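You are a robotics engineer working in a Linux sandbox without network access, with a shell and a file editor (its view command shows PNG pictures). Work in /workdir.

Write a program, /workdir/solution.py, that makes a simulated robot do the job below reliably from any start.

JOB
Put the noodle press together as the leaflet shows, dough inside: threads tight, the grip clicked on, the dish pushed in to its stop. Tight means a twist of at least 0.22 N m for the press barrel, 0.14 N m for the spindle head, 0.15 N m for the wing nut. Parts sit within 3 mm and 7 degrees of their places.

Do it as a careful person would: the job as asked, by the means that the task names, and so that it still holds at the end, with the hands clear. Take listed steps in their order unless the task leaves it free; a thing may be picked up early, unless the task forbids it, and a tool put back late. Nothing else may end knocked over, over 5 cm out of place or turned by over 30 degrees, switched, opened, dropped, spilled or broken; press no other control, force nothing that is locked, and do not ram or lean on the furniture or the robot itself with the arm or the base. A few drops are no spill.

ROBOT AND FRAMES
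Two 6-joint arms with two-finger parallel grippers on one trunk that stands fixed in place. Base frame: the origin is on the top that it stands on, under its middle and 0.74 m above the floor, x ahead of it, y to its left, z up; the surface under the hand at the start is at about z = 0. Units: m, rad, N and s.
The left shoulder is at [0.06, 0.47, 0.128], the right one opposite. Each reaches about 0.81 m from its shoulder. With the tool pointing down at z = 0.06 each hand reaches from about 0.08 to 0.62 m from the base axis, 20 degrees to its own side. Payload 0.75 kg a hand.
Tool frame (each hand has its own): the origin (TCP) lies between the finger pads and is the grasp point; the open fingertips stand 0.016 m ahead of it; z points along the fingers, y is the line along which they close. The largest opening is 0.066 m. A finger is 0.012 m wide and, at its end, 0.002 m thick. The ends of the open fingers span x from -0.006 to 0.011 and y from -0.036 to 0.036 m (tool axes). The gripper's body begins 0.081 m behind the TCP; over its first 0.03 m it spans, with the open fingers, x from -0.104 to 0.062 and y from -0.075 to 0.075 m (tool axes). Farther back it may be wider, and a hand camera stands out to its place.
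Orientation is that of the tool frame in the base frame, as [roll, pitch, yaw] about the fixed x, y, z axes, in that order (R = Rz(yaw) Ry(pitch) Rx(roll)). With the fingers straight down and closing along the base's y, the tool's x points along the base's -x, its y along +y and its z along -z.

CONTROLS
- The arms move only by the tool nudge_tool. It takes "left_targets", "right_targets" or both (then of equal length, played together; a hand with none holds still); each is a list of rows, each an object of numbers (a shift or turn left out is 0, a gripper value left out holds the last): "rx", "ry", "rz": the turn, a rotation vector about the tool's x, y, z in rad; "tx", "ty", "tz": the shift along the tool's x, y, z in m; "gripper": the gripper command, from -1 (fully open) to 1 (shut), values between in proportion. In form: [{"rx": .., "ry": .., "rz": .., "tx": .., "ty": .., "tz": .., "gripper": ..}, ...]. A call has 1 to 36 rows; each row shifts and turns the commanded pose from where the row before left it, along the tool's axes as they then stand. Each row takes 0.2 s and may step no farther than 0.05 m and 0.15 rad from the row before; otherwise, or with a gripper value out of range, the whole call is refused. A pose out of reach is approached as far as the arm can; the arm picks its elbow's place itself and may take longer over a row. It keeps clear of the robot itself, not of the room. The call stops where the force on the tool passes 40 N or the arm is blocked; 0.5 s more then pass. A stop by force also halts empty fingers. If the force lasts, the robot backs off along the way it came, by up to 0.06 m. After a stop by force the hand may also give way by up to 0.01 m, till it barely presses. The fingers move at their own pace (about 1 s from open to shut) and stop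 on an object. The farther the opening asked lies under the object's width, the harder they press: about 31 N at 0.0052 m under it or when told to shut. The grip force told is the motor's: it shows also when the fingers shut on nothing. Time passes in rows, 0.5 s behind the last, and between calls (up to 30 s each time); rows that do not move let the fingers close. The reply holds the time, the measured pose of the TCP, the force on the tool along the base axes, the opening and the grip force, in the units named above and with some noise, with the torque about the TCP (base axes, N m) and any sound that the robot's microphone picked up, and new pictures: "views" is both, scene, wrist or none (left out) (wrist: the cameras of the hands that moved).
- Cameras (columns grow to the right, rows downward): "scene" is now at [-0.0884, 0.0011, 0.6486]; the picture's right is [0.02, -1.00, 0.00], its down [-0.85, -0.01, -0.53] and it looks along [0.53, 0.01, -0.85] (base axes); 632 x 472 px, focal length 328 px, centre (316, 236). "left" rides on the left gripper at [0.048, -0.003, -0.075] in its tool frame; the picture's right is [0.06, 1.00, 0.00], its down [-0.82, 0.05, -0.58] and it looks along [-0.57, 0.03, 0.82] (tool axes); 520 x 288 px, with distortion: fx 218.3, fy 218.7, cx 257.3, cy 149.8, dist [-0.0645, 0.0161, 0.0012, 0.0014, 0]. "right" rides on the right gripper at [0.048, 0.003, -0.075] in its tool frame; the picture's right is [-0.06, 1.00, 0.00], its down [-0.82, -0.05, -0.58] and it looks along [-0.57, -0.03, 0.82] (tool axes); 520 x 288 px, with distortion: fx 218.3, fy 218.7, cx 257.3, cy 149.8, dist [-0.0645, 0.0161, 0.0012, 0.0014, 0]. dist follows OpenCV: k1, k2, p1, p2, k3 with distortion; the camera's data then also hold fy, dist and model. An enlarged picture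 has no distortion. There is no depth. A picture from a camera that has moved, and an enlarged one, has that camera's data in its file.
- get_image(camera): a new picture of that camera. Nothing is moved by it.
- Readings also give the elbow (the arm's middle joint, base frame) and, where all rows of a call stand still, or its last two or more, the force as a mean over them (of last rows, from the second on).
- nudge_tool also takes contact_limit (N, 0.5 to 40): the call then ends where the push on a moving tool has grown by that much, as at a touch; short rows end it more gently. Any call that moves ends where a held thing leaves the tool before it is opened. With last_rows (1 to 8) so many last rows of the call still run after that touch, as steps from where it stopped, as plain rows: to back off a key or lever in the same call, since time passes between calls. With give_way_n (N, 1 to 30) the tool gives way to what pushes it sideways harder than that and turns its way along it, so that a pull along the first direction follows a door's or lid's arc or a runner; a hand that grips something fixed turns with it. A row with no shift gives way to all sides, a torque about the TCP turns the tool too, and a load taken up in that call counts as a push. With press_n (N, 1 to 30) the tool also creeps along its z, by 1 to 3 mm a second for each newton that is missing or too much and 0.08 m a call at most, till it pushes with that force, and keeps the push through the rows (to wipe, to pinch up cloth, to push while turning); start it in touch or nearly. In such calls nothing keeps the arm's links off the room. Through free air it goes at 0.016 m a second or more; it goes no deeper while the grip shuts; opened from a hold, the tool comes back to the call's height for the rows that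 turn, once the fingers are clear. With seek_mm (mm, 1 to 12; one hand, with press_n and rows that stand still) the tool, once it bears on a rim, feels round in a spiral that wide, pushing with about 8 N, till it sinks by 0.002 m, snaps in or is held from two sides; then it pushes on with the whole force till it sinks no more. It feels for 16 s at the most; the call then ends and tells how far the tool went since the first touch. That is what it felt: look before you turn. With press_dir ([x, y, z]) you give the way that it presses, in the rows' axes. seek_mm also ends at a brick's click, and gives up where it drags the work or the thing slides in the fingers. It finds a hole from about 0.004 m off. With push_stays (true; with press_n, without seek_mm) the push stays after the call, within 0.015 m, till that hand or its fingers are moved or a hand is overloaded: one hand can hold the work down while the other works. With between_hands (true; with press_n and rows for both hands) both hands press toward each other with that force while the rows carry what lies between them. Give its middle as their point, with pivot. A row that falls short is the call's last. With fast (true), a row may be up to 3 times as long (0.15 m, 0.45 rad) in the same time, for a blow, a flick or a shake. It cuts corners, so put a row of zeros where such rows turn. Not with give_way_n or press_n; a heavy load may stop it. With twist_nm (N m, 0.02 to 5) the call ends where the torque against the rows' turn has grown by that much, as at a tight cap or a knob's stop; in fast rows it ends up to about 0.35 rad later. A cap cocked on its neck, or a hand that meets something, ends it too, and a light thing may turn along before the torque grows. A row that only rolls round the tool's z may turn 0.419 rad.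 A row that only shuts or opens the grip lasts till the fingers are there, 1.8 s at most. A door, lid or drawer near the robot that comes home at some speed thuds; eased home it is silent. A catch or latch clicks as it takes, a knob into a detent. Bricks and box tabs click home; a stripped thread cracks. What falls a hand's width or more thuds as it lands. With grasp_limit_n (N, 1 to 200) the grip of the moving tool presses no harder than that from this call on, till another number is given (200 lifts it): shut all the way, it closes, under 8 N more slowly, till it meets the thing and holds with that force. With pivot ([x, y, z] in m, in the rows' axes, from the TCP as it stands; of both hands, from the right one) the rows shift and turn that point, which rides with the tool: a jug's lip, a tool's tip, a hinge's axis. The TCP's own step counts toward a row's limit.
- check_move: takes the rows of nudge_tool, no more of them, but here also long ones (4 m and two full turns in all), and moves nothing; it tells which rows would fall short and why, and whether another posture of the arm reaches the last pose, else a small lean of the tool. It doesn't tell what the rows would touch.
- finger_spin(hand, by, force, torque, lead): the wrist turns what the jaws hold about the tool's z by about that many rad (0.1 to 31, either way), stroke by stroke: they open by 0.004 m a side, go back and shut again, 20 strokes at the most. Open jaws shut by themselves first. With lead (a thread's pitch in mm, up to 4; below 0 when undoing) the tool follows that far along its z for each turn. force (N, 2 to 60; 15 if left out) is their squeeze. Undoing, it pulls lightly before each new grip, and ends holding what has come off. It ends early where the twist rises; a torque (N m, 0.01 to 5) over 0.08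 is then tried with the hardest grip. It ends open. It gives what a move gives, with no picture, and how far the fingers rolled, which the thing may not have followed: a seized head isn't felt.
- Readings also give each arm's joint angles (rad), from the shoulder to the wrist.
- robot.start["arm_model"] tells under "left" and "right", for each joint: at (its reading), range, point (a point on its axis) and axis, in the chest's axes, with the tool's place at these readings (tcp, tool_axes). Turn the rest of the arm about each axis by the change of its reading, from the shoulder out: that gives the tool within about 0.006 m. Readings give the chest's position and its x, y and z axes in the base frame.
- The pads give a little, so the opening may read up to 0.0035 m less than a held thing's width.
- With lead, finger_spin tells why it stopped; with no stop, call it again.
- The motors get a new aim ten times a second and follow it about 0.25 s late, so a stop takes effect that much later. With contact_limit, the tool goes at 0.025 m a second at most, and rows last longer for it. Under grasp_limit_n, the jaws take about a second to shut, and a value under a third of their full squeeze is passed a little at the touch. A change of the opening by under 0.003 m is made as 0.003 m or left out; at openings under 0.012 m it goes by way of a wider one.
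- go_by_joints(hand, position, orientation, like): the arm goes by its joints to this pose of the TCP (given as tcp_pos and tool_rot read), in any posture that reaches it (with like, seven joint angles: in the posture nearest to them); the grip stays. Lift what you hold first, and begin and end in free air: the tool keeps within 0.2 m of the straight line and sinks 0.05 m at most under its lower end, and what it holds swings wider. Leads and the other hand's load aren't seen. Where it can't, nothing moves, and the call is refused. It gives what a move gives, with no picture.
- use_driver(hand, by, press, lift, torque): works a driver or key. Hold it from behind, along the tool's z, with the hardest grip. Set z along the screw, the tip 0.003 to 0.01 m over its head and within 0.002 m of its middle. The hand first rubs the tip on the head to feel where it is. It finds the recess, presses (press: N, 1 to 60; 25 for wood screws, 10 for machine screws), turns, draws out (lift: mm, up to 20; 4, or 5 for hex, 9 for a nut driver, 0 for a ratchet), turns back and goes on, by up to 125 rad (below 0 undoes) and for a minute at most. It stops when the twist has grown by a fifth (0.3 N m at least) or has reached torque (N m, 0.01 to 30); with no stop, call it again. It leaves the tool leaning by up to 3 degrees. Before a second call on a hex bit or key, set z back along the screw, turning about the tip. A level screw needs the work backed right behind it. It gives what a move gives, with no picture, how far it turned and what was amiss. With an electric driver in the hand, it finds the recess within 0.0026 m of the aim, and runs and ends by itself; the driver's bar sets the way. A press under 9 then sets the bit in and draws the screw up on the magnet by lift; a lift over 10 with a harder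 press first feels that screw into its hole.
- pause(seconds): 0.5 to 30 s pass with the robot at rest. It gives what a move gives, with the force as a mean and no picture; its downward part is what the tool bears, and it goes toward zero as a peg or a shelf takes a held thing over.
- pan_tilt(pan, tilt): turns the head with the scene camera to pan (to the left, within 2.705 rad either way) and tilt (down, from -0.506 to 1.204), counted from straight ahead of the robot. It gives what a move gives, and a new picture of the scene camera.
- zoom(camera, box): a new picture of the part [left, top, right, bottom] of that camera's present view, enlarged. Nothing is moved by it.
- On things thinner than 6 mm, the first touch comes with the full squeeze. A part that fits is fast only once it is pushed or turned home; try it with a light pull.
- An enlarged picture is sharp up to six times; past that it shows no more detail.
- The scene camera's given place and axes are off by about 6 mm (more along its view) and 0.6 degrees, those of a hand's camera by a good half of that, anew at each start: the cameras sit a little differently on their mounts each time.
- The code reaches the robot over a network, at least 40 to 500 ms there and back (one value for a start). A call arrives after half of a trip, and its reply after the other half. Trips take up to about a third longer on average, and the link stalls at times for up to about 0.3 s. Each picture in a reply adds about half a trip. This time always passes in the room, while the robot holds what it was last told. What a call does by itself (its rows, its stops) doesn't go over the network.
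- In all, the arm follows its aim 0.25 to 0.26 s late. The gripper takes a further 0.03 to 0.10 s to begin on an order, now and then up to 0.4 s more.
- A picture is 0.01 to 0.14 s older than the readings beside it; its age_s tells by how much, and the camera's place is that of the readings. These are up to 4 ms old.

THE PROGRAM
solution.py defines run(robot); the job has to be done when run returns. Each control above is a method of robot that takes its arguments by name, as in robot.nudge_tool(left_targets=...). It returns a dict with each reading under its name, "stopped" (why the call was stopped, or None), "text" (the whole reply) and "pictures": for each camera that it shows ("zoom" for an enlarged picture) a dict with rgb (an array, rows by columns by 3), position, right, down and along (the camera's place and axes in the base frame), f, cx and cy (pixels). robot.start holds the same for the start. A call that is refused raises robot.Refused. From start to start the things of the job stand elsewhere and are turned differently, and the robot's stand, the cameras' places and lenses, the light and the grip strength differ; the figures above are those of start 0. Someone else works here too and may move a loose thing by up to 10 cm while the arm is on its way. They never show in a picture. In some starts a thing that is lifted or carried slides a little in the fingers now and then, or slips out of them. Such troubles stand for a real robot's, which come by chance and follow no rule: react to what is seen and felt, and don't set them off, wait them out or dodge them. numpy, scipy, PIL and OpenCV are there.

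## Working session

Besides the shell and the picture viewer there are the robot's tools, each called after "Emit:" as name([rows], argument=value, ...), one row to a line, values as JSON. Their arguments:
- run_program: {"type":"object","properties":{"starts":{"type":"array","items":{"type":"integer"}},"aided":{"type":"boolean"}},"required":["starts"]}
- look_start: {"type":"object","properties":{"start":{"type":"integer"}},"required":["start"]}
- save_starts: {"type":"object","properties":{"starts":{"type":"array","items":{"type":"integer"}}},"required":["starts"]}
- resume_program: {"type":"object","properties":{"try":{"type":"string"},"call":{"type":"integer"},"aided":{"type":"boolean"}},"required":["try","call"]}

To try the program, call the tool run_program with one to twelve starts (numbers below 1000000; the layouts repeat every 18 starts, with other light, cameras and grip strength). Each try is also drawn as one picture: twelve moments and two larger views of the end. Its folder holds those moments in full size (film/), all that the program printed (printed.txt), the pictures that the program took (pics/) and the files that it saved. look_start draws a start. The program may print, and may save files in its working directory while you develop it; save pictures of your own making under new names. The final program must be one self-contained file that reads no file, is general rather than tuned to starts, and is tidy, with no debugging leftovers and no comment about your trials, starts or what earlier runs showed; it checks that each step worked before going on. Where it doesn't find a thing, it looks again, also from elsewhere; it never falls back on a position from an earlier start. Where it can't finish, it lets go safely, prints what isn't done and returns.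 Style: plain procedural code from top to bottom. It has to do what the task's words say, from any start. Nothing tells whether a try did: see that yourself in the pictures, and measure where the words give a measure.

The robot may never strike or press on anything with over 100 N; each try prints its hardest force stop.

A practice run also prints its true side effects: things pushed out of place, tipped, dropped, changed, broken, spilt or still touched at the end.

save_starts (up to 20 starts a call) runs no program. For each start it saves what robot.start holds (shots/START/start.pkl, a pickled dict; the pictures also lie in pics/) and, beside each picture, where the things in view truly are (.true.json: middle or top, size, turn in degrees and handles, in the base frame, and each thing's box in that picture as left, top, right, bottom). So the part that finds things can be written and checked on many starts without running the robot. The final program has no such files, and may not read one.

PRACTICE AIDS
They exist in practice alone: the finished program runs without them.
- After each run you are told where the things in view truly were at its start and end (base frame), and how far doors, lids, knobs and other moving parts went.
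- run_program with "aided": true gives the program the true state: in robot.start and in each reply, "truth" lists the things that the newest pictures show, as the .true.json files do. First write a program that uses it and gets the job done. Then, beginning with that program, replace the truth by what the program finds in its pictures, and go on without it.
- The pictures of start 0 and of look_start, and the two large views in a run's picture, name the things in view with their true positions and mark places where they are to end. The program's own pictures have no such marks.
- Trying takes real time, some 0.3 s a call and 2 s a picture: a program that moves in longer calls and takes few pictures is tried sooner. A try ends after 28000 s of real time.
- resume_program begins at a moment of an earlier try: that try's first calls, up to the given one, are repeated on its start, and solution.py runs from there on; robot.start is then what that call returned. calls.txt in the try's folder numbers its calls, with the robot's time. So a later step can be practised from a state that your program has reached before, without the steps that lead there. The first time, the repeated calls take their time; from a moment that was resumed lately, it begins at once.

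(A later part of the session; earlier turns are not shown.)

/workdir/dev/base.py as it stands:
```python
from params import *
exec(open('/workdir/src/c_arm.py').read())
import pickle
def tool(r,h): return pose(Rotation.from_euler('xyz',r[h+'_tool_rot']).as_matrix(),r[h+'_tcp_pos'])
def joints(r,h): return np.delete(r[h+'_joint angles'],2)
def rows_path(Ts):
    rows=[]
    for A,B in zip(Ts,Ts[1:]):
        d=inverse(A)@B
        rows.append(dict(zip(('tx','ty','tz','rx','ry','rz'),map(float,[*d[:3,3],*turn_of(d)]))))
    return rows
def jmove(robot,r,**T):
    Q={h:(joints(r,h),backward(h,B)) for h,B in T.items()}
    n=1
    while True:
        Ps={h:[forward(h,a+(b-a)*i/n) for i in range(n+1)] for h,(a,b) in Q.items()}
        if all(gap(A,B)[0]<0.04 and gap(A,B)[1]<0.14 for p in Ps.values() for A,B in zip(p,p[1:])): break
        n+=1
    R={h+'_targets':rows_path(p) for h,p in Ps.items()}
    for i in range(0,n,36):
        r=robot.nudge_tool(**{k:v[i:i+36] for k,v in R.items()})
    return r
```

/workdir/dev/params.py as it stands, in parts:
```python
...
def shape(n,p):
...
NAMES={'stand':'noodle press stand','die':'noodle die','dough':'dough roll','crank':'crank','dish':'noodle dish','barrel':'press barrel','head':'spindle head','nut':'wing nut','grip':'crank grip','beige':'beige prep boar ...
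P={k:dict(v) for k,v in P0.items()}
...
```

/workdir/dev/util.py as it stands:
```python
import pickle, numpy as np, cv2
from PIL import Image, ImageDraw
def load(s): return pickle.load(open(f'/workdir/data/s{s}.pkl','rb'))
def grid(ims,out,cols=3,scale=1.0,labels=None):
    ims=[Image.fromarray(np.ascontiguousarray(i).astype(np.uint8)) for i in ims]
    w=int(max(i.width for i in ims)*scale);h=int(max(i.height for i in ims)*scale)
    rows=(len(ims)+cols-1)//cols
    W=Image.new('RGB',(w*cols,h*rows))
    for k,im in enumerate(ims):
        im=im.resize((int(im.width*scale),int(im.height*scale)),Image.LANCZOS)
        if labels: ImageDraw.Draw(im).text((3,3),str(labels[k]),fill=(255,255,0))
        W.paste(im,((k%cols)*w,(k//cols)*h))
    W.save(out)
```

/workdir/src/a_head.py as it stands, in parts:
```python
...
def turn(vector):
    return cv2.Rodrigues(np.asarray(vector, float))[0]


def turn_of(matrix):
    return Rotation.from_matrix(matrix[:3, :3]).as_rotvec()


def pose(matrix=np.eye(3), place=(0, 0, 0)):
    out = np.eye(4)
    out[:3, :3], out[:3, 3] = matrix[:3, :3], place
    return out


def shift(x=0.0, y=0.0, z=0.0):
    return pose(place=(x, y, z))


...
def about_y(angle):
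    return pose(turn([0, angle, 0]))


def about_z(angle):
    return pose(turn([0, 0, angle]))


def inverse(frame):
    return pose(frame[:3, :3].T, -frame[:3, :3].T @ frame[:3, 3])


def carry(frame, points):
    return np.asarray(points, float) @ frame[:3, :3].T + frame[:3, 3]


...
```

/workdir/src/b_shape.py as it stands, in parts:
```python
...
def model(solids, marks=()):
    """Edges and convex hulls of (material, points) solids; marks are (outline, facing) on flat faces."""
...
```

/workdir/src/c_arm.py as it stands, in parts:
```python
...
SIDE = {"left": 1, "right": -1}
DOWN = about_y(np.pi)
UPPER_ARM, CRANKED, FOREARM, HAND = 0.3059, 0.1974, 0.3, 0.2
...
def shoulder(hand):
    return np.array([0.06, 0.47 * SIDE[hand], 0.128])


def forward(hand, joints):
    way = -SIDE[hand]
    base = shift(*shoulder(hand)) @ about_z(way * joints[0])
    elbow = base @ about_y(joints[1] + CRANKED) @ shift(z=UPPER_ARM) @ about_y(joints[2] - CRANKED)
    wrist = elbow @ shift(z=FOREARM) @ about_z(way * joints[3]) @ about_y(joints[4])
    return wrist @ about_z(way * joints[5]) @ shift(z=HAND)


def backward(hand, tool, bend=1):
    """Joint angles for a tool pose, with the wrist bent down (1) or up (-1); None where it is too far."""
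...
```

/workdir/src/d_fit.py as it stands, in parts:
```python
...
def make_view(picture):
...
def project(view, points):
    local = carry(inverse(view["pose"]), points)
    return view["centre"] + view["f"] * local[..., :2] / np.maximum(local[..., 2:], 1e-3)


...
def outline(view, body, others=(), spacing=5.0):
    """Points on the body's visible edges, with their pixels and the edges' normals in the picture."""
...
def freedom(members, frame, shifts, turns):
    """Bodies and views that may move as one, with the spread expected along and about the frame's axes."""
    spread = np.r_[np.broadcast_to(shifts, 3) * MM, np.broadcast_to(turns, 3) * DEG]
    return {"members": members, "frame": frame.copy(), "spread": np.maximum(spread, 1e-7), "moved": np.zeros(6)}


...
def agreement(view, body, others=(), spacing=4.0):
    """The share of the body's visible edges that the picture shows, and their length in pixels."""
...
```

View /tmp/a.png

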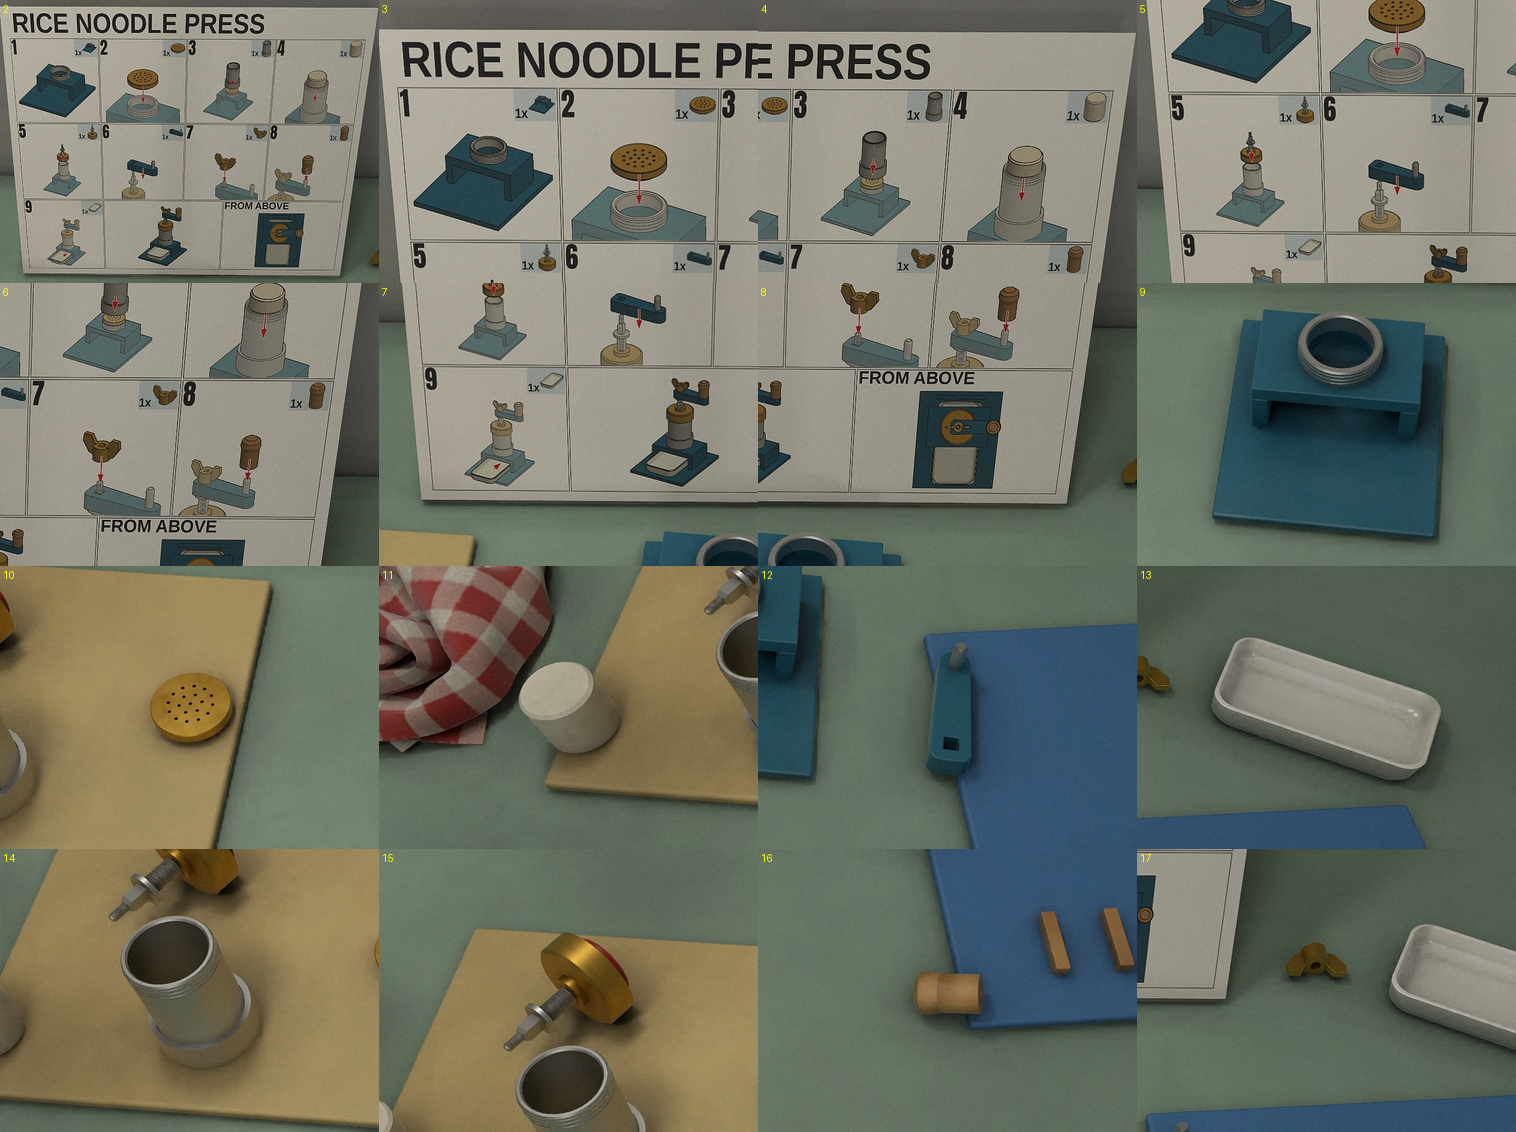

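```bash
cd /workdir/dev; cat > armerr.py <<'E'
from base import *
from util import *
poses=pickle.load(open('../data/poses.pkl','rb')); cams=pickle.load(open('../data/cams.pkl','rb'))
M={n:model(*shape(n,P[n])) for n in NAMES}
def resp(view,sc):
    t=cv2.resize(view['tones'],None,fx=sc,fy=sc,interpolation=cv2.INTER_AREA)
    gx,gy=cv2.Sobel(t,-1,1,0)/4,cv2.Sobel(t,-1,0,1)/4
    a,b,c=(gx*gx).sum(2),(gx*gy).sum(2),(gy*gy).sum(2)
    m=a+c; out=[]
    for k in range(8):
        th=k*np.pi/8
        co=((a-c)*np.cos(2*th)+2*b*np.sin(2*th))/(m+1e-6)
        out.append(cv2.GaussianBlur(cv2.dilate((np.maximum(co,0)**2*m/(m+0.5**2)).astype(np.float32),np.ones((2,2))),(0,0),0.8))
    out=np.array(out); return out-0.5*out.mean(0)
def fingers(w):
    w=w/MM/2
    return model([('black',np.array([(x,sg*(w+y),18) for x in(-5,10) for y in (-2,4)]+[(x,sg*(w+y),-50) for x in(-24,24) for y in (-2,32)])) for sg in (1,-1)])
FM=fingers(0.0659)
res={}
for s in (0,9,12,14):
    D=pickle.load(open(f'../runs/007_start{s}/data.pkl','rb'))
    W=[{'model':M[n],'pose':cams[s]@poses[s,n][0],'name':n} for n in NAMES]
    ims=[]
    for i,(h,r,pic,G) in enumerate(D):
        v=make_view(pic); T=tool(r,h); P0_=v['pose'].copy()
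        fb={'model':FM,'pose':T.copy()}
        R=np.pad(resp(v,0.5),((0,0),(20,20),(20,20))); c=[]
        for roll in (-6,-4,-2,0,2,4,6):
          for dz in (-0.012,0,0.012):
            v['pose']=P0_@about_z(roll*DEG)@shift(z=dz); fb['pose']=v['pose']@inverse(P0_)@T
            o=[outline(v,b,[*W,fb],6) for b in W]
            px=np.vstack([x[1] for x in o]); nr=np.vstack([x[2] for x in o])
            k=np.round(np.arctan2(nr[:,1],nr[:,0])/np.pi*8).astype(int)%8
            q=np.round((px+0.5)*0.5-0.5).astype(int)+20
            S=sum(R[kk,y-16:y+17,x-16:x+17] for kk,(x,y) in zip(k,q))/len(k)
            iy,ix=np.unravel_index(S.argmax(),S.shape)
            c.append((S.max(),v['pose']@pose(turn([(iy-16)*2/v['f']*0.9,-(ix-16)*2/v['f']*0.8,0]))))
        c.sort(key=lambda x:-x[0]); best=[]
        for _,Pc in c[:4]:
            v['pose']=Pc.copy(); fb['pose']=Pc@inverse(P0_)@T
            C=fit([v],W,[freedom([v,fb],v['pose'],15,4)],others=[fb],reaches=(14,10,8,5,3,3))
            a=np.array([agreement(v,b,[*W,fb]) for b in W]); best.append(((a[:,0]*a[:,1]).sum()/a[:,1].sum(),v['pose'].copy(),C,a[:,1].sum()))
        a,Pc,C,L=max(best,key=lambda x:x[0]); v['pose']=Pc
        res[s,i]=dict(h=h,q=joints(r,h),T=T,N=P0_,P=Pc,C=C,a=a,G=G,L=L)
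        E=Pc@inverse(P0_)@T
        print(s,i,h,'%.2f %4d'%(a,L),((E[:3,3]-T[:3,3])/MM).round(1),(turn_of(E@inverse(T))/DEG).round(1),np.sqrt(np.diag(C))[:3].max().round(4))
pickle.dump(res,open('../data/armerr.pkl','wb'))
E
export OMP_NUM_THREADS=1; time python3 armerr.py > /tmp/o.txt; grep '^0 ' /tmp/o.txt | sort -k3,3 -s; awk '{print $4}' /tmp/o.txt | sort | head -30 | tr '\n' ' '
```

```text
0 0 left 0.70 1188 [-4.   2.3  4.5] [ 0.4  0.9 -0.3] 0.0016
0 2 left 0.69 1520 [-4.1  1.8  5.7] [ 0.3  1.2 -0. ] 0.001
0 4 left 0.74 1068 [2.5 4.2 5.2] [ 0.6  1.5 -0.1] 0.0006
0 6 left 0.68 1776 [1.7 3.9 5.1] [ 0.2  1.4 -0.2] 0.0006
0 8 left 0.66  480 [ 2.3 -1.7 14.7] [3.4 1.4 0.3] 0.0057
0 10 left 0.73  816 [1.  4.7 5.6] [0.3 1.5 0.1] 0.0013
0 12 left 0.65 1060 [0.2 6.4 3.1] [ 1.1  0.4 -0.1] 0.0018
0 14 left 0.78  596 [-0.3 -1.2  5.2] [ 0.4  1.2 -0.1] 0.001
0 16 left 0.74 1072 [-2.  -0.4  3.4] [0.7 0.9 0.1] 0.0006
0 18 left 0.73 1340 [-1.7  4.5  5. ] [-0.1  1.5 -0.1] 0.0006
0 20 left 0.69 1528 [-3.7  1.6  4.7] [-0.   1.2  0.1] 0.0007
0 22 left 0.77 1128 [-2.4 -0.5  3.6] [0.8 0.9 0.1] 0.0008
0 24 left 0.64 2392 [-1.6  4.4  3.6] [-0.2  1.3 -0.6] 0.0007
0 26 left 0.77 1280 [2.4 3.9 5.6] [1.  0.8 0.9] 0.0007
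0 28 left 0.72 1492 [-0.2  2.9  8. ] [0.1 1.4 0.1] 0.0008
0 30 left 0.73 1248 [0.8 4.1 6.2] [0.3 1.4 0.6] 0.0009
0 32 left 0.75 1740 [-0.4  3.6  6.5] [0.4 1.4 0.5] 0.0008
0 34 left 0.79 1536 [-1.8  3.   6.7] [-0.   1.3 -0.2] 0.0004
0 36 left 0.76 1476 [-0.4  1.6  8.3] [-0.7  1.1 -0.6] 0.0007
0 38 left 0.76 1684 [1.2 4.5 5.9] [0.5 1.4 0.5] 0.0006
0 40 left 0.79  596 [5.6 2.  5.7] [ 0.3  2.  -0.9] 0.0016
0 42 left 0.66 1428 [2.5 3.3 6.8] [1.2 0.2 1.3] 0.0011
0 1 right 0.84  976 [-8.9  7.1  2.9] [ 5.   2.7 -2.2] 0.0015
0 3 right 0.85  524 [-3.3  7.   3.8] [ 5.7  1.8 -2.2] 0.0025
0 5 right 0.83 1916 [-6.6  3.1  1.8] [ 4.4  1.4 -1.4] 0.0014
0 7 right 0.77 1740 [-5.9  1.3  2.9] [ 4.6  1.7 -1.5] 0.0011
0 9 right 0.78 1632 [-9.8  4.1  2.3] [ 4.3  2.1 -1.8] 0.0013
0 11 right 0.78 1428 [-8.2  3.4  2. ] [ 3.7  3.9 -1.3] 0.001
0 13 right 0.74 1492 [-4.5  4.5  3.3] [ 4.7  1.  -1.7] 0.0014
0 15 right 0.87  356 [-7.6 -1.4  6.3] [ 1.8  3.7 -1.4] 0.0042
0 17 right 0.88  468 [-2.9 10.1  4.5] [ 5.9  1.3 -2.1] 0.0037
0 19 right 0.76 1136 [-3.7  1.4  2.9] [ 4.6  1.2 -2.4] 0.0013
0 21 right 0.88  540 [-7.8  8.5  3.2] [ 6.   2.2 -1.4] 0.0033
0 23 right 0.80 2176 [-6.6  2.4  3. ] [ 4.3  2.  -1.7] 0.0011
0 25 right 0.78 1896 [ 5.2 -1.5 10.8] [ 4.5 -0.9 -3.5] 0.0014
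0 27 right 0.85  424 [-10.6   1.9  -5.4] [ 4.6  3.9 -2.8] 0.0025
0 29 right 0.74 1720 [ 2.7 -3.   8.4] [ 4.3  0.  -3.3] 0.0012
0 31 right 0.76 1224 [2.3 4.3 9.5] [ 5.5  0.1 -3.4] 0.0015
0 33 right 0.84  820 [-8.2 -6.2 -5.5] [ 1.5  4.4 -1.9] 0.0019
0 35 right 0.78  912 [-12.3  -0.3  -3.4] [ 4.6  4.  -1.5] 0.0019
0 37 right 0.84  904 [-4.1  1.6  3.9] [ 5.2  1.7 -1.6] 0.0014
0 39 right 0.87  900 [-5.   4.3  7.4] [ 4.9  1.6 -2.9] 0.002
0 41 right 0.74 1552 [-8.3 -1.3 -3.8] [ 3.7  2.6 -1.5] 0.0017
0 43 right 0.78  556 [-11.8   1.3  -3.9] [ 5.2  4.3 -2.2] 0.0043
0.64 0.65 0.66 0.66 0.68 0.69 0.69 0.70 0.70 0.71 0.71 0.72 0.72 0.72 0.72 0.72 0.72 0.72 0.72 0.73 0.73 0.73 0.73 0.73 0.73 0.73 0.73 0.73 0.74 0.74 
real	3m31.133s
user	3m28.239s
sys	0m0.473s
```

```bash
cd /workdir/dev; cat > armerr2.py <<'E'
from base import *
from scipy.optimize import least_squares
res=pickle.load(open('../data/armerr.pkl','rb')); mounts=pickle.load(open('../data/mounts.pkl','rb'))
def frames(h,q):
    way=-SIDE[h]
    a=shift(*shoulder(h))@about_z(way*q[0]); b=a@about_y(q[1]+CRANKED); c=b@shift(z=UPPER_ARM)@about_y(q[2]-CRANKED)
    d=c@shift(z=FOREARM)@about_z(way*q[3]); e=d@about_y(q[4]); f=e@about_z(way*q[5])
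    return [(a[:3,3],way*a[:3,2]),(b[:3,3],b[:3,1]),(c[:3,3],c[:3,1]),(d[:3,3],way*d[:3,2]),(e[:3,3],e[:3,1]),(f[:3,3],way*f[:3,2])],(b,c,d,e,f)
def grav(h,q):
    ax,(b,c,d,e,f)=frames(h,q)
    ms=[(1,0.79,carry(b,[0.02,0,0.2])),(2,0.32,carry(c,[0,0,0.1])),(3,0.41,carry(d,[0,0,-0.05])),(4,0.115,carry(e,[0,0,0.05])),(5,0.6,carry(f,[-0.01,0,0.11]))]
    return np.array([sum(m*9.81*np.cross(p-o,[0,0,-1])@a for k,m,p in ms if k>=j) for j,(o,a) in enumerate(ax)])
def six(A): return np.r_[A[:3,3],turn_of(A)]
def P6(x): return pose(turn(x[3:]),x[:3])
if __name__=='__main__':
  for s in (0,9,12,14):
    for h in SIDE:
        D=[v for (a,i),v in res.items() if a==s and v['h']==h and v['L']>700]
        for d in D: d['g']=grav(h,d['q']); d['W']=np.linalg.cholesky(np.linalg.inv(d['C']+np.diag([.0003]*3+[.001]*3)**2)).T
        for mode in ('off','flex','play'):
            def err(p,d):
                dq=p[:6]*DEG
                if mode!='off': dq=dq+p[12:18]*DEG*d['g']
                if mode=='play': dq=dq+p[18:24]*DEG*np.tanh(d['g']/0.03)
                Tt=forward(h,d['q']+dq)@inverse(forward(h,d['q']))@d['T']
                N=inverse(d['T'])@d['N']
                Pc=Tt@pose(turn(p[9:12]*DEG)@N[:3,:3],N[:3,3]+p[6:9]*MM)
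                return six(inverse(d['P'])@Pc)
            def f(p): return np.concatenate([d['W']@err(p,d) for d in D]+[p[:6]/2,p[6:9]/3,p[9:12]/0.4,p[12:]/2])
            o=least_squares(f,np.zeros(24),loss='soft_l1',f_scale=2); p=o.x
            E=np.array([err(p,d) for d in D])
            print(s,h,mode,'chi %.2f'%np.sqrt(np.mean(o.fun**2)),'rms',(E[:,:3].std(0)/MM).round(1),(E[:,3:].std(0)/DEG).round(2),'off',p[:6].round(1),'mnt',p[6:12].round(1),*([p[12:18].round(2)] if mode!='off' else []),*([p[18:].round(2)] if mode=='play' else []))
        print('   mount',mounts[s,h].round(1))
E
export OMP_NUM_THREADS=1; time python3 armerr2.py
```

```text
0 left off chi 0.88 rms [0.9 0.7 0.6] [0.11 0.13 0.13] off [-0.4  0.4 -1.   0.4  1.8 -0.5] mnt [ 3.1  0.8 -2.6  0.1 -0.1  0. ]
0 left flex chi 0.83 rms [1.  0.6 0.6] [0.11 0.14 0.12] off [-0.4  0.6 -1.   0.4  1.8 -0.5] mnt [ 3.1  0.8 -2.8  0.1 -0.1  0. ] [ 0.   -0.03  0.02 -0.23  0.01 -0.03]
0 left play chi 0.82 rms [0.9 0.6 0.6] [0.11 0.14 0.12] off [-0.4  0.3 -0.5  0.4  1.8 -0.5] mnt [ 3.1  0.8 -2.8  0.1 -0.1  0. ] [ 0.   -0.03  0.01 -0.13 -0.02 -0.02] [-0.    0.31 -0.49 -0.02  0.01 -0.71]
   mount [ 2.1  0.5 -1.4 -0.4 -0.2 -0.1]
0 right off chi 1.93 rms [1.5 2.1 1.6] [0.23 0.16 0.17] off [-1.8 -1.3  1.3  5.1 -1.2 -0.8] mnt [ 2.5 -1.4 -2.7  0.3  0.5 -0. ]
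0 right flex chi 1.31 rms [1.6 1.7 0.7] [0.25 0.2  0.21] off [-1.8 -2.   2.   5.1 -1.4 -0.8] mnt [ 2.1 -1.7 -3.5  0.2  0.6  0. ] [ 0.    0.16 -0.16 -0.36  0.04 -0.07]
0 right play chi 1.18 rms [1.5 1.7 0.8] [0.28 0.22 0.21] off [-1.8 -1.   0.8  5.1 -1.4 -0.8] mnt [ 2.  -1.8 -3.4  0.1  0.6  0. ] [ 0.    0.17 -0.05 -0.86 -0.67 -0.03] [ 0.   -1.    0.83  0.17  0.13 -1.21]
   mount [ 2.2  0.5 -1.1 -0.1  0.2  0.1]
9 left off chi 4.27 rms [2.2 2.7 3.4] [0.37 0.32 0.33] off [ 1.3 -1.9  2.5  0.8 -5.1  1.8] mnt [-5.6 -0.7  5.   0.1  0.2 -0.1]
9 left flex chi 3.37 rms [2.  2.7 1.7] [0.49 0.39 0.27] off [ 1.3 -3.2  4.5  0.9 -5.2  1.7] mnt [-5.1 -0.8  4.5 -0.   0.1 -0. ] [-0.    0.25 -0.55  0.98 -0.26 -0.11]
9 left play chi 3.34 rms [1.9 2.7 1.7] [0.53 0.39 0.26] off [ 1.3 -1.6  2.5  1.  -5.1  1.7] mnt [-5.1 -0.6  4.5 -0.   0.2 -0. ] [-0.    0.25 -0.74  2.34 -0.18 -0.07] [-0.   -1.61  2.54 -0.21  0.03 -3.16]
   mount [-7.4 -0.8  7.5  0.4 -0.1  0.2]
9 right off chi 0.74 rms [1.  1.9 0.7] [0.41 0.2  0.11] off [ 0.1 -0.5  0.3 -0.2 -0.5 -1.3] mnt [-2.6  1.5  3.1 -0.3 -0.1 -0.1]
9 right flex chi 0.72 rms [1.1 2.  0.6] [0.43 0.2  0.1 ] off [ 0.1 -0.6  0.2 -0.2 -0.6 -1.3] mnt [-2.7  1.5  2.8 -0.3 -0.1 -0.1] [-0.    0.01  0.06 -0.17 -0.21 -0.04]
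9 right play chi 0.71 rms [1.1 2.  0.7] [0.42 0.2  0.1 ] off [ 0.1 -0.3  0.1 -0.2 -0.6 -1.3] mnt [-2.8  1.5  2.8 -0.3 -0.1 -0.1] [-0.    0.01  0.07 -0.36 -0.33 -0.02] [-0.   -0.28  0.09  0.05  0.02 -0.72]
   mount [-3.9  0.7  2.  -0.7  0.  -0.4]
12 left off chi 2.24 rms [1.7 1.4 1.9] [0.12 0.22 0.17] off [-0.3  1.3 -1.5 -1.7  2.9  1.9] mnt [ 0.4  1.  -5.5 -0.1  0.2 -0.1]
12 left flex chi 1.69 rms [1.7 1.3 1.2] [0.17 0.33 0.2 ] off [-0.3  2.2 -3.3 -1.7  2.8  2. ] mnt [ 0.1  1.4 -6.  -0.1  0.3 -0.1] [ 0.   -0.15  0.52 -1.48 -0.62  0.1 ]
12 left play chi 1.61 rms [1.7 1.3 1.1] [0.19 0.32 0.18] off [-0.3  1.1 -1.8 -1.7  2.8  2. ] mnt [ 0.1  1.3 -5.9 -0.1  0.3 -0.1] [-0.   -0.16  0.59 -1.5  -0.01  0.08] [ 0.    1.13 -1.77  0.   -0.14  3.26]
   mount [ 0.8  1.2 -3.1 -0.  -1.  -0.2]
12 right off chi 3.15 rms [2.8 2.7 2.4] [0.47 0.39 0.24] off [-0.2 -1.2  1.2  1.7 -2.1 -3.4] mnt [-3.1 -1.1  3.8  0.   0.1 -0.1]
12 right flex chi 2.46 rms [2.5 2.6 1.2] [0.5  0.4  0.17] off [-0.3 -1.6  4.   1.7 -2.  -3.6] mnt [-3.  -0.6  3.4 -0.   0.1 -0. ] [ 0.    0.11 -0.85  0.98  0.01 -0.02]
12 right play chi 2.42 rms [2.5 2.6 1.2] [0.48 0.4  0.17] off [-0.4 -0.8  2.   1.8 -2.  -3.6] mnt [-3.1 -0.5  3.4 -0.   0.  -0. ] [ 0.    0.11 -0.87  0.52 -0.47 -0.01] [-0.   -0.8   2.04  0.13  0.08 -0.32]
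   mount [-3.6 -0.1  5.2  0.6 -0.   0.2]
14 left off chi 0.98 rms [0.9 0.7 0.8] [0.17 0.12 0.09] off [ 0.6  0.5 -0.5 -1.8  0.7 -2.5] mnt [ 0.8  1.4  1.   0.5 -0.4  0. ]
14 left flex chi 0.85 rms [0.8 0.6 0.7] [0.12 0.12 0.08] off [ 0.6  0.7 -1.  -1.9  0.4 -2.5] mnt [ 0.8  1.5 -0.2  0.5 -0.4  0.1] [-0.   -0.04  0.19 -0.79 -0.65  0.01]
14 left play chi 0.84 rms [0.8 0.6 0.7] [0.12 0.12 0.08] off [ 0.6  0.4 -0.5 -1.9  0.4 -2.4] mnt [ 0.8  1.5 -0.2  0.6 -0.4  0.1] [-0.   -0.04  0.2  -0.85 -0.56  0.01] [ 0.    0.37 -0.51  0.01 -0.02  0.26]
   mount [-0.6  0.   1.3  0.2  0.4 -0.3]
14 right off chi 1.37 rms [1.5 2.3 1. ] [0.57 0.25 0.12] off [-0.  -0.1 -0.2 -0.   0.7 -4.2] mnt [-4.8  1.4 -2.6  0.1 -0.3 -0.1]
14 right flex chi 1.25 rms [1.4 2.3 0.9] [0.57 0.26 0.14] off [-0.1 -0.2  0.2 -0.   0.7 -4.2] mnt [-4.9  1.6 -2.5  0.1 -0.4 -0.1] [-0.    0.03 -0.13  0.32 -0.31  0.08]
14 right play chi 1.22 rms [1.4 2.3 1. ] [0.56 0.26 0.14] off [-0.1 -0.1  0.1 -0.   0.7 -4.2] mnt [-4.9  1.6 -2.5  0.1 -0.4 -0.1] [ 0.    0.03 -0.12  0.06 -0.48  0.03] [-0.   -0.12  0.09  0.06  0.02  1.18]
   mount [-5.3 -0.7 -1.1 -0.6 -0.7 -0.1]
real	1m52.524s
user	1m51.105s
sys	0m0.227s
```

```bash
cd /workdir/dev; cat > armerr3.py <<'E'
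from armerr2 import *
np.set_printoptions(suppress=True,linewidth=200)
for s,h,m in ((9,'left',[-5.3,-0.7,5,0.1,0.1,0]),(0,'right',[2.2,0,-2.7,0.1,0.3,0])):
    D=[v for (a,i),v in res.items() if a==s and v['h']==h and v['L']>700]; m=np.array(m)
    for d in D:
        N=inverse(d['T'])@d['N']; Tt=d['P']@inverse(pose(turn(m[3:]*DEG)@N[:3,:3],N[:3,3]+m[:3]*MM))
        dq=backward(h,Tt)-backward(h,d['T'])
        print(d['T'][:3,3].round(2),'q',(d['q']/DEG).round(0),'dp',((Tt-d['T'])[:3,3]/MM).round(1),'rb',(turn_of(Tt@inverse(d['T']))/DEG).round(1),'rt',(turn_of(inverse(d['T'])@Tt)/DEG).round(1),'dq',(dq/DEG).round(1))
E
export OMP_NUM_THREADS=1; time python3 armerr3.py
```

```text
[0.39 0.21 0.2 ] q [39. 12. 80.  0. 88. 43.] dp [ -3.7 -11.   -0.1] rb [-3.1 -3.5  0.5] rt [ 3.3 -3.3 -0.5] dq [ 1.4 -2.4  3.5  0.1 -5.8  1.9]
[0.23 0.3  0.17] q [ 46. -22. 123.  -0.  79.  63.] dp [ -5.9 -12.8   0.2] rb [-3.6 -2.6  0.9] rt [ 4.2 -1.4 -0.9] dq [ 2.8 -1.9  1.6  0.3 -4.1  3.7]
[0.29 0.22 0.15] q [ 48.  -1. 107.  -0.  75. -77.] dp [ -6.9 -13.5   0.4] rb [-3.6 -2.9  0.7] rt [-4.4 -1.3 -0.8] dq [ 2.3 -1.9  2.2  0.1 -4.9  3. ]
[0.39 0.26 0.14] q [ 32.   8.  96.   1.  76. -85.] dp [-2.6 -9.5 -0.3] rb [-2.8 -3.7  0.7] rt [-4.6 -0.8 -0.6] dq [ 1.2 -2.4  3.3  0.3 -5.6  1.7]
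[0.26 0.02 0.19] q [ 66.  29.  56.  -1.  96. -92.] dp [-13.  -16.3  -0.4] rb [-4.  -1.6  0.7] rt [-4.3 -0.  -0.8] dq [ 2.1 -1.4  2.4 -0.  -5.3  2.9]
[0.22 0.33 0.19] q [ 41. -27. 124.   0.  83. -81.] dp [ -6.1 -11.2  -0.3] rb [-3.7 -3.4  1. ] rt [-4.8 -1.4 -0.9] dq [ 3.  -2.9  2.2  0.3 -4.4  3.9]
[0.22 0.03 0.17] q [ 70.  23.  69.  -1.  88. -27.] dp [-14.2 -16.5  -1.4] rb [-4.3 -1.6  0.8] rt [-2.1 -4.1 -0.8] dq [ 2.3 -1.1  2.  -0.2 -5.6  3.2]
[0.27 0.32 0.15] q [ 34. -17. 123.   1.  74. 146.] dp [-2.2 -9.   1.4] rb [-3.2 -3.1  1.1] rt [ 1.6  4.1 -1. ] dq [ 1.3 -2.4  1.9  0.9 -3.9  2. ]
[0.25 0.25 0.13] q [ 49. -10. 119.   0.  71. 116.] dp [ -6.2 -12.3  -1. ] rb [-3.8 -2.5  1. ] rt [ 3.8  2.6 -1. ] dq [ 2.2 -1.8  2.2  0.4 -4.9  3.1]
[0.35 0.28 0.16] q [ 34.  -2. 104.   0.  78.  -8.] dp [-2.4 -9.7  0.1] rb [-2.8 -3.6  1. ] rt [-0.3 -4.5 -1. ] dq [ 1.4 -2.2  2.7  0.3 -5.   2.3]
[0.26 0.34 0.15] q [ 33. -21. 126.   0.  74.  47.] dp [-2.3 -9.6  0.1] rb [-2.9 -3.4  1. ] rt [ 3.7 -2.6 -1. ] dq [ 1.9 -2.4  2.1  0.4 -4.1  2.8]
[0.24 0.24 0.16] q [ 52. -12. 116.  -0.  76. 121.] dp [ -6.6 -13.   -0.4] rb [-4.  -2.2  1. ] rt [ 3.5  3.  -1. ] dq [ 2.2 -1.7  1.9  0.6 -4.7  3.1]
[0.34 0.2  0.15] q [ 39.  28.  71.  12. 112.  23.] dp [ -6.8 -10.7  -8.4] rb [-2.6 -3.3  1.7] rt [ 2.2 -3.9 -0.6] dq [ 1.2 -2.5  4.3  0.9 -6.5  1.5]
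[0.34 0.31 0.15] q [ 16. -16. 127.  29.  54. -69.] dp [ 0.9 -1.1  3.9] rb [-0.6 -3.9  3. ] rt [-4.5 -1.9 -1. ] dq [ 1.3 -2.9  2.6 -0.4 -5.2  2.5]
[0.3  0.28 0.16] q [ 37.  14.  92.   0. 109.   0.] dp [-6.8 -8.4 -9.4] rb [-2.9 -3.5  0.8] rt [ 0.6 -4.5 -0.6] dq [ 1.2 -2.4  3.7  1.2 -5.8  2. ]
[0.39 0.26 0.16] q [ 44.  15.  88. -22.  92. -56.] dp [ -4.9 -10.9  -4.9] rb [-3.5 -2.6 -1. ] rt [-3.4 -2.8 -0.6] dq [ 1.4 -2.   3.   0.7 -4.9  2.2]
[0.37 0.21 0.15] q [ 47.  27.  71. -14. 107. -29.] dp [ -6.5 -10.5  -7.6] rb [-3.2 -2.8 -0.4] rt [-1.8 -3.9 -0.6] dq [ 1.4 -2.1  3.7  0.9 -5.5  2.4]
[0.31 0.24 0.14] q [39. 10. 96.  6. 91. 19.] dp [ -4.8 -10.8  -4.6] rb [-2.8 -3.5  1.2] rt [ 1.8 -4.2 -0.7] dq [ 1.5 -2.2  3.1  0.7 -5.7  2. ]
[0.32 0.34 0.15] q [ 10.   2. 109.  24.  93.  41.] dp [-0.3 -3.8 -6. ] rb [-0.1 -3.7  2.5] rt [ 3.2 -3.  -0.8] dq [ 0.4 -2.4  3.1  0.5 -5.2  0.8]
[0.33 0.25 0.15] q [ 48.   6. 100. -16.  84. -55.] dp [ -7.1 -12.2  -3.3] rb [-3.8 -2.5 -0.4] rt [-3.4 -2.9 -0.7] dq [ 1.8 -1.9  2.6  0.6 -4.7  2.5]
[0.28 0.22 0.17] q [  38.    2.  101.   17.   87. -121.] dp [ -3.5 -11.3  -1.3] rb [-2.6 -2.9  2. ] rt [-4.   1.7 -0.6] dq [ 1.5 -1.9  2.3  0.8 -5.1  1.9]
[ 0.28 -0.27  0.17] q [ 41. -11. 113.   0.  77. 106.] dp [-7.8  5.1  0.2] rb [ 4.8  2.5 -2.3] rt [0.2 5.3 2.3] dq [-1.8 -1.3  1.4  5.4 -1.3 -0.8]
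[ 0.26 -0.33  0.21] q [ 35. -21. 115.   0.  86. -50.] dp [-6.5  5.9 -0.4] rb [ 4.7  1.5 -1.4] rt [-1.9 -4.6  1.5] dq [-1.9 -1.4  1.3  4.8 -1.3 -0.8]
[ 0.34 -0.3   0.2 ] q [ 30.  -6. 101.   0.  85. -13.] dp [-4.1  3.4  0.6] rb [ 4.9  1.6 -1.6] rt [-4.7 -2.2  1.5] dq [-2.2 -1.1  1.2  5.1 -1.1 -1.2]
[ 0.26 -0.33  0.18] q [ 36. -22. 120.  -0.  81.   4.] dp [-7.6  5.7 -0.1] rb [ 4.5  1.9 -1.9] rt [-4.8 -0.7  1.9] dq [-1.8 -1.3  1.2  4.9 -0.9 -0.7]
[ 0.28 -0.02  0.16] q [ 64.  30.  61.  -0.  90. 141.] dp [-7.7  1.  -0.6] rb [ 3.5  3.7 -1.3] rt [2.9 4.2 1.3] dq [-1.1 -1.8  3.3  4.9 -2.8 -0.1]
[ 0.26 -0.33  0.2 ] q [  35.  -20.  117.    0.   83. -101.] dp [-6.4  6.5  1.1] rb [ 4.8  1.3 -1.6] rt [ 2.6 -4.3  1.6] dq [-1.7 -1.5  1.2  4.7 -1.3 -0.7]
[ 0.32 -0.28  0.16] q [ 37.  -5. 109.  -0.  76. -88.] dp [-5.3  3.7  0.7] rb [ 4.8  1.4 -2.4] rt [ 1.5 -4.7  2.4] dq [-1.8 -1.5  1.6  4.9 -1.7 -0.7]
[ 0.29 -0.31  0.19] q [ 34. -14. 112.  -0.  83. -21.] dp [-5.3  4.7  0.7] rb [ 4.6  1.9 -1.7] rt [-4.2 -2.8  1.7] dq [-2.1 -1.   1.   5.  -0.8 -1.1]
[ 0.32 -0.31  0.19] q [ 10. -17. 122.  37.  72. -91.] dp [ 5.3  2.  10.6] rb [ 4.8 -0.8 -3.4] rt [ 2.6 -4.8  2.4] dq [-2.3 -1.1  1.   5.1 -0.9 -1. ]
[ 0.29 -0.36  0.16] q [ 10. -41. 147.  30.  45. -49.] dp [ 5.4 -0.6  8.4] rb [ 4.6 -0.2 -3.2] rt [-0.4 -3.3  4.5] dq [-3.  -0.4  0.   5.5  0.1 -1.5]
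[ 0.32 -0.36  0.14] q [  7.   1. 113.  24.  89.  42.] dp [3.1 4.1 6. ] rb [ 5.4 -0.2 -3.4] rt [-5.4  3.3  0.7] dq [-2.7 -0.6  1.   5.2 -0.4 -1.8]
[ 0.21 -0.26  0.16] q [ 82. -29. 140. -41.  61. -93.] dp [-9.  -6.4 -9. ] rb [ 1.4  4.7 -1.9] rt [ 0.7 -4.3  2.9] dq [-1.3 -1.3  0.9  5.1 -0.9 -0.8]
[ 0.32 -0.28  0.2 ] q [ 50.  -9. 109. -23.  80.  91.] dp [-9.7 -2.2 -5. ] rb [ 4.5  3.7 -1.5] rt [-0.7  5.7  1.8] dq [-2.5 -1.8  1.6  5.8 -1.3 -1.6]
[ 0.38 -0.31  0.18] q [ 24.  13.  85.   4. 102.  11.] dp [-2.6  2.3  0.8] rb [ 5.4  1.5 -1.6] rt [-5.8  0.2 -0.3] dq [-2.3 -0.9  1.3  5.1 -1.1 -1.5]
[ 0.3  -0.28  0.16] q [ 28.  13.  94.  16. 107.  24.] dp [-4.5  4.8  3.9] rb [ 5.   1.3 -3. ] rt [-5.8  1.  -0.7] dq [-1.8 -1.5  1.9  4.9 -1.4 -0.9]
[ 0.31 -0.28  0.19] q [ 54. -13. 114. -28.  75. -95.] dp [-9.6 -0.8 -7. ] rb [ 3.7  2.9 -1.5] rt [ 1.3 -4.2  2.3] dq [-1.4 -1.5  1.6  4.5 -1.6 -0.1]
real	0m1.287s
user	0m0.929s
sys	0m0.231s
```

```bash
cd /workdir/dev; cat > armerr3.py <<'E'
from armerr2 import *
np.set_printoptions(suppress=True,linewidth=200)
for s in (0,9,12,14):
    for h in SIDE:
        D=[v for (a,i),v in res.items() if a==s and v['h']==h and v['L']>700]
        for d in D: d['g']=grav(h,d['q']); d['W']=np.linalg.cholesky(np.linalg.inv(d['C']+np.diag([.0003]*3+[.001]*3)**2)).T
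        for mode in ('off','wrist'):
            def err(p,d):
                dq=p[:6]*DEG
                if mode=='wrist': dq=dq*[0,0,0,1,1,1]
                Tt=shift(*p[12:15]*MM)@forward(h,d['q']+dq)@inverse(forward(h,d['q']))@d['T']
                N=inverse(d['T'])@d['N']
                Pc=Tt@pose(turn(p[9:12]*DEG)@N[:3,:3],N[:3,3]+p[6:9]*MM)
                return six(inverse(d['P'])@Pc)
            def f(p): return np.concatenate([d['W']@err(p,d) for d in D]+[p[:6]/2,p[6:9]/3,p[9:12]/0.4,p[12:]/15])
            o=least_squares(f,np.zeros(15),loss='soft_l1',f_scale=2,max_nfev=15); p=o.x
            E=np.array([err(p,d) for d in D])
            print(s,h,mode,'chi %.2f'%np.sqrt(np.mean(o.fun**2)),'rms',(E[:,:3].std(0)/MM).round(1),(E[:,3:].std(0)/DEG).round(2),'off',p[:6].round(1),'mnt',p[6:12].round(1),p[12:].round(1))
E
export OMP_NUM_THREADS=1; time python3 armerr3.py
```

```text
0 left off chi 0.63 rms [0.7 0.6 0.6] [0.12 0.13 0.11] off [-0.1  0.2 -0.7  0.4  1.7 -0.3] mnt [ 3.1  0.9 -2.8  0.1 -0.1 -0. ] [ 2.3  1.1 -0.2]
0 left wrist chi 0.89 rms [0.8 0.8 0.7] [0.14 0.14 0.16] off [ 0.   0.   0.   0.4  1.2 -0.2] mnt [ 2.9  1.1 -2.9  0.2 -0.1  0. ] [3.7 1.  1.7]
0 right off chi 0.78 rms [0.9 1.2 0.4] [0.22 0.17 0.15] off [-1.5 -0.2  0.2  5.3 -1.2 -0.5] mnt [ 2.1 -0.4  0.4  0.3  0.6 -0. ] [-2.8 -6.1  3. ]
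0 right wrist chi 2.37 rms [2.8 1.5 0.8] [0.25 0.52 0.36] off [ 0.   0.   0.   5.3 -1.3  0.8] mnt [ 2.2 -0.5  0.8  0.2  0.7  0. ] [  2.1 -13.5   4.1]
9 left off chi 0.97 rms [0.9 0.7 0.6] [0.17 0.19 0.13] off [-0.1  0.3 -0.3  0.5 -4.5  0.6] mnt [-5.9 -1.2  7.2 -0.1  0.2 -0. ] [-16.8   1.5   1.6]
9 left wrist chi 1.06 rms [1.  0.7 0.7] [0.18 0.21 0.13] off [ 0.   0.   0.   0.5 -4.6  0.7] mnt [-6.1 -1.2  7.2 -0.   0.2 -0. ] [-15.7   1.    1.3]
9 right off chi 0.74 rms [1.  1.9 0.6] [0.41 0.2  0.1 ] off [ 0.1 -0.5  0.4 -0.2 -0.7 -1.3] mnt [-2.7  1.5  3.6 -0.3 -0.1 -0.1] [ 0.1 -0.3  1.2]
9 right wrist chi 0.97 rms [1.2 2.1 0.7] [0.44 0.22 0.13] off [ 0.   0.   0.  -0.1 -0.5 -1.4] mnt [-2.4  1.8  3.8 -0.2 -0.2 -0.1] [-1.2 -0.5  1.8]
12 left off chi 0.90 rms [1.1 0.8 0.6] [0.17 0.21 0.12] off [ 0.3  0.2  0.3 -1.4  2.2  2.5] mnt [ 0.9  1.6 -4.6 -0.   0.2 -0.1] [ 9.2 -1.7  2.7]
12 left wrist chi 1.08 rms [1.3 0.9 0.5] [0.18 0.24 0.13] off [ 0.   0.   0.  -1.4  2.7  2.2] mnt [ 0.7  1.5 -5.  -0.1  0.2 -0.1] [ 7.8 -3.1 -0.5]
12 right off chi 1.11 rms [2.4 2.5 1. ] [0.52 0.43 0.25] off [-0.6 -0.2 -0.5  1.6 -1.7 -3.7] mnt [-2.9 -0.5  6.5  0.1  0.1 -0.1] [-9.1 -0.8 -1.3]
12 right wrist chi 1.83 rms [2.2 2.4 0.9] [0.48 0.44 0.26] off [ 0.   0.   0.   1.6 -2.1 -3.2] mnt [-3.1 -1.   6.6 -0.   0.2 -0.1] [-6.5 -3.7  2.8]
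14 left off chi 0.82 rms [0.7 0.8 0.6] [0.17 0.11 0.07] off [ 0.6  0.3  0.1 -1.8  0.2 -2.5] mnt [ 0.9  1.6  1.5  0.5 -0.4  0.1] [ 1.3 -1.5  2.5]
14 left wrist chi 1.26 rms [1.2 1.2 0.5] [0.17 0.19 0.12] off [ 0.   0.   0.  -1.8  0.6 -3. ] mnt [ 0.5  1.7  0.9  0.5 -0.4  0.1] [-1.2 -4.3 -0.7]
14 right off chi 0.88 rms [1.2 2.4 0.8] [0.6  0.23 0.14] off [ 0.1  0.1 -0.7  0.1  0.8 -4.1] mnt [-5.4  1.6 -1.2  0.2 -0.2 -0.1] [-1.6 -2.2  0.3]
14 right wrist chi 1.18 rms [1.3 2.4 0.9] [0.59 0.27 0.21] off [ 0.   0.   0.   0.1  0.2 -4.2] mnt [-5.5  1.8 -1.2  0.2 -0.2 -0.1] [-0.9 -1.4  3. ]
real	0m55.305s
user	0m52.246s
sys	0m0.200s
```

```bash
cd /workdir
cat > dev/quick.py <<'E'
from base import *
np.set_printoptions(suppress=True,linewidth=200)
CAL={'left':(np.array([-0.1,0.2,-0.7,0.4,1.7,-0.3])*DEG,np.array([2.3,1.1,-0.2])*MM),'right':(np.array([-1.5,-0.2,0.2,5.3,-1.2,-0.5])*DEG,np.array([-2.8,-6.1,3])*MM)}
class S: r=None; robot=None; truth={}
def call(name,**k):
    r=getattr(S.robot,name)(**k)
    if 'left_tcp_pos' in r: S.r=r
    for t in r.get('truth',[]): S.truth[t['name']]=t
    return r
def begin(robot):
    S.robot=robot; S.r=robot.start
    for t in robot.start.get('truth',[]): S.truth[t['name']]=t
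    if 'left_tcp_pos' not in S.r: call('pause',seconds=0.5)
def true(h):
    T=tool(S.r,h); q=backward(h,T)
    return shift(*CAL[h][1])@forward(h,q+CAL[h][0])
def toread(h,T): return forward(h,backward(h,shift(*-CAL[h][1])@T)-CAL[h][0])
def line(h,T,step=0.03,tries=1,tol=0.0006,**k):
    G=toread(h,T)
    for i in range(tries):
        A=tool(S.r,h); d,a=gap(A,G)
        if i and d<tol and a<0.01: break
        n=int(max(d/step,a/0.12))+1; w=turn_of(inverse(A)@G)
        Ts=[pose(A[:3,:3]@turn(w*j/n),A[:3,3]+(G[:3,3]-A[:3,3])*j/n) for j in range(n+1)]
        r=call('nudge_tool',**{h+'_targets':rows_path(Ts)},**k)
        if r['stopped']: print('stopped',r['stopped']); break
    return r
def jm(**T):
    S.r=jmove(S.robot,S.r,**{h:toread(h,t) for h,t in T.items()})
    if S.r['stopped']: print('stopped',S.r['stopped'])
def grip(h,g,**k): return call('nudge_tool',**{h+'_targets':[{'gripper':g}]},**k)
def opening(w): return float(np.clip(1-2*w/0.0659,-1,1))
def say(tag,h):
    r=S.r; T=true(h); print(tag,'t%.0f'%r['t'],(T[:3,3]/MM).round(1),'z',(T[:3,2]/DEG).round(1)[:2],'F',r[h+'_ft_force'],'M',r[h+'_wrist_torque'],'w',r[h+'_width'],r[h+'_finger_force'])
def zoom_at(cam,X,size,pic=None):
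    pic=pic or call('get_image',camera=cam)['pictures'][cam]; v=make_view(pic); c=project(v,np.array(X)); hw=v['f']*size/np.linalg.norm(np.array(X)-v['pose'][:3,3]); hh=hw*v['size'][1]/v['size'][0]
    c=np.clip(c,[hw,hh],v['size']-[hw,hh])
    return call('zoom',camera=cam,box=[int(c[0]-hw),int(c[1]-hh),int(c[0]+hw),int(c[1]+hh)])['pictures']['zoom']
def tr(n):
    t=S.truth[NAMES[n]]; print(n,t['centre'],t['yaw'],t['tilt'],t['foot_top_z']); return np.array(t['centre'])
E
cat > solution.py <<'E'
import sys; sys.path.insert(0,'/workdir/dev')
from quick import *
def run(robot):
    begin(robot)
    call('pan_tilt',pan=0,tilt=1.05)
    out=[]
    look=about_z(np.pi/2)@DOWN@about_y(-0.8)
    for yaw,g in ((0,-1),(np.pi/2,-1),(np.pi/2,1),(np.pi,1)):
        jm(left=pose(about_z(yaw-np.pi/2)@DOWN,[0.2,0.16,0.08]),right=pose(look,[0.2,-0.12,0.17]))
        grip('left',g)
        out.append((S.r,call('zoom',camera='right',box=[60,0,460,222])['pictures']['zoom'],zoom_at('scene',[0.2,0.16,0.17],0.2)))
    pickle.dump(out,open('data2.pkl','wb'))
    grip('left',-1)
    jm(left=pose(DOWN,[0.25,0.4,0.25]),right=pose(DOWN,[0.3,-0.2,0.2]))
    poses=pickle.load(open('/workdir/data/poses.pkl','rb')); cams=pickle.load(open('/workdir/data/cams.pkl','rb'))
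    St=cams[0]@poses[0,'stand'][0]; ring=St[:3,3]+[0,0,0.06]
    head=np.arctan2(*(ring-shoulder('right'))[1::-1])
    R=about_z(head)@DOWN@about_y(-0.25)
    print(R[:3,2])
    jm(right=pose(R,ring+[0,0,0.05])@shift(z=-0.02))
    line('right',pose(R,ring+[0,0,0.03]),tries=3); say('above','right')
    line('right',pose(R,ring+[0,0,0.004]),tries=3); say('at','right')
    call('pause',seconds=1); say('empty','right')
    grip('right',1); say('shut','right'); call('get_image',camera='right')
    line('right',pose(R,ring+[0,0,0.024]),step=0.005); say('lift','right'); print(S.r['text'])
    call('pause',seconds=1); say('lifted','right'); call('get_image',camera='scene'); tr('stand')
    line('right',pose(R,[0.24,-0.03,0.084]),step=0.015); say('moved','right'); call('get_image',camera='scene'); tr('stand')
    line('right',pose(R,[0.24,-0.03,0.062]),step=0.005); say('down','right')
    grip('right',-1)
    line('right',pose(R,[0.24,-0.03,0.12]))
    jm(right=pose(DOWN,[0.25,-0.4,0.25]))
    call('get_image',camera='scene'); tr('stand')
E
```

```text
(no output)
```

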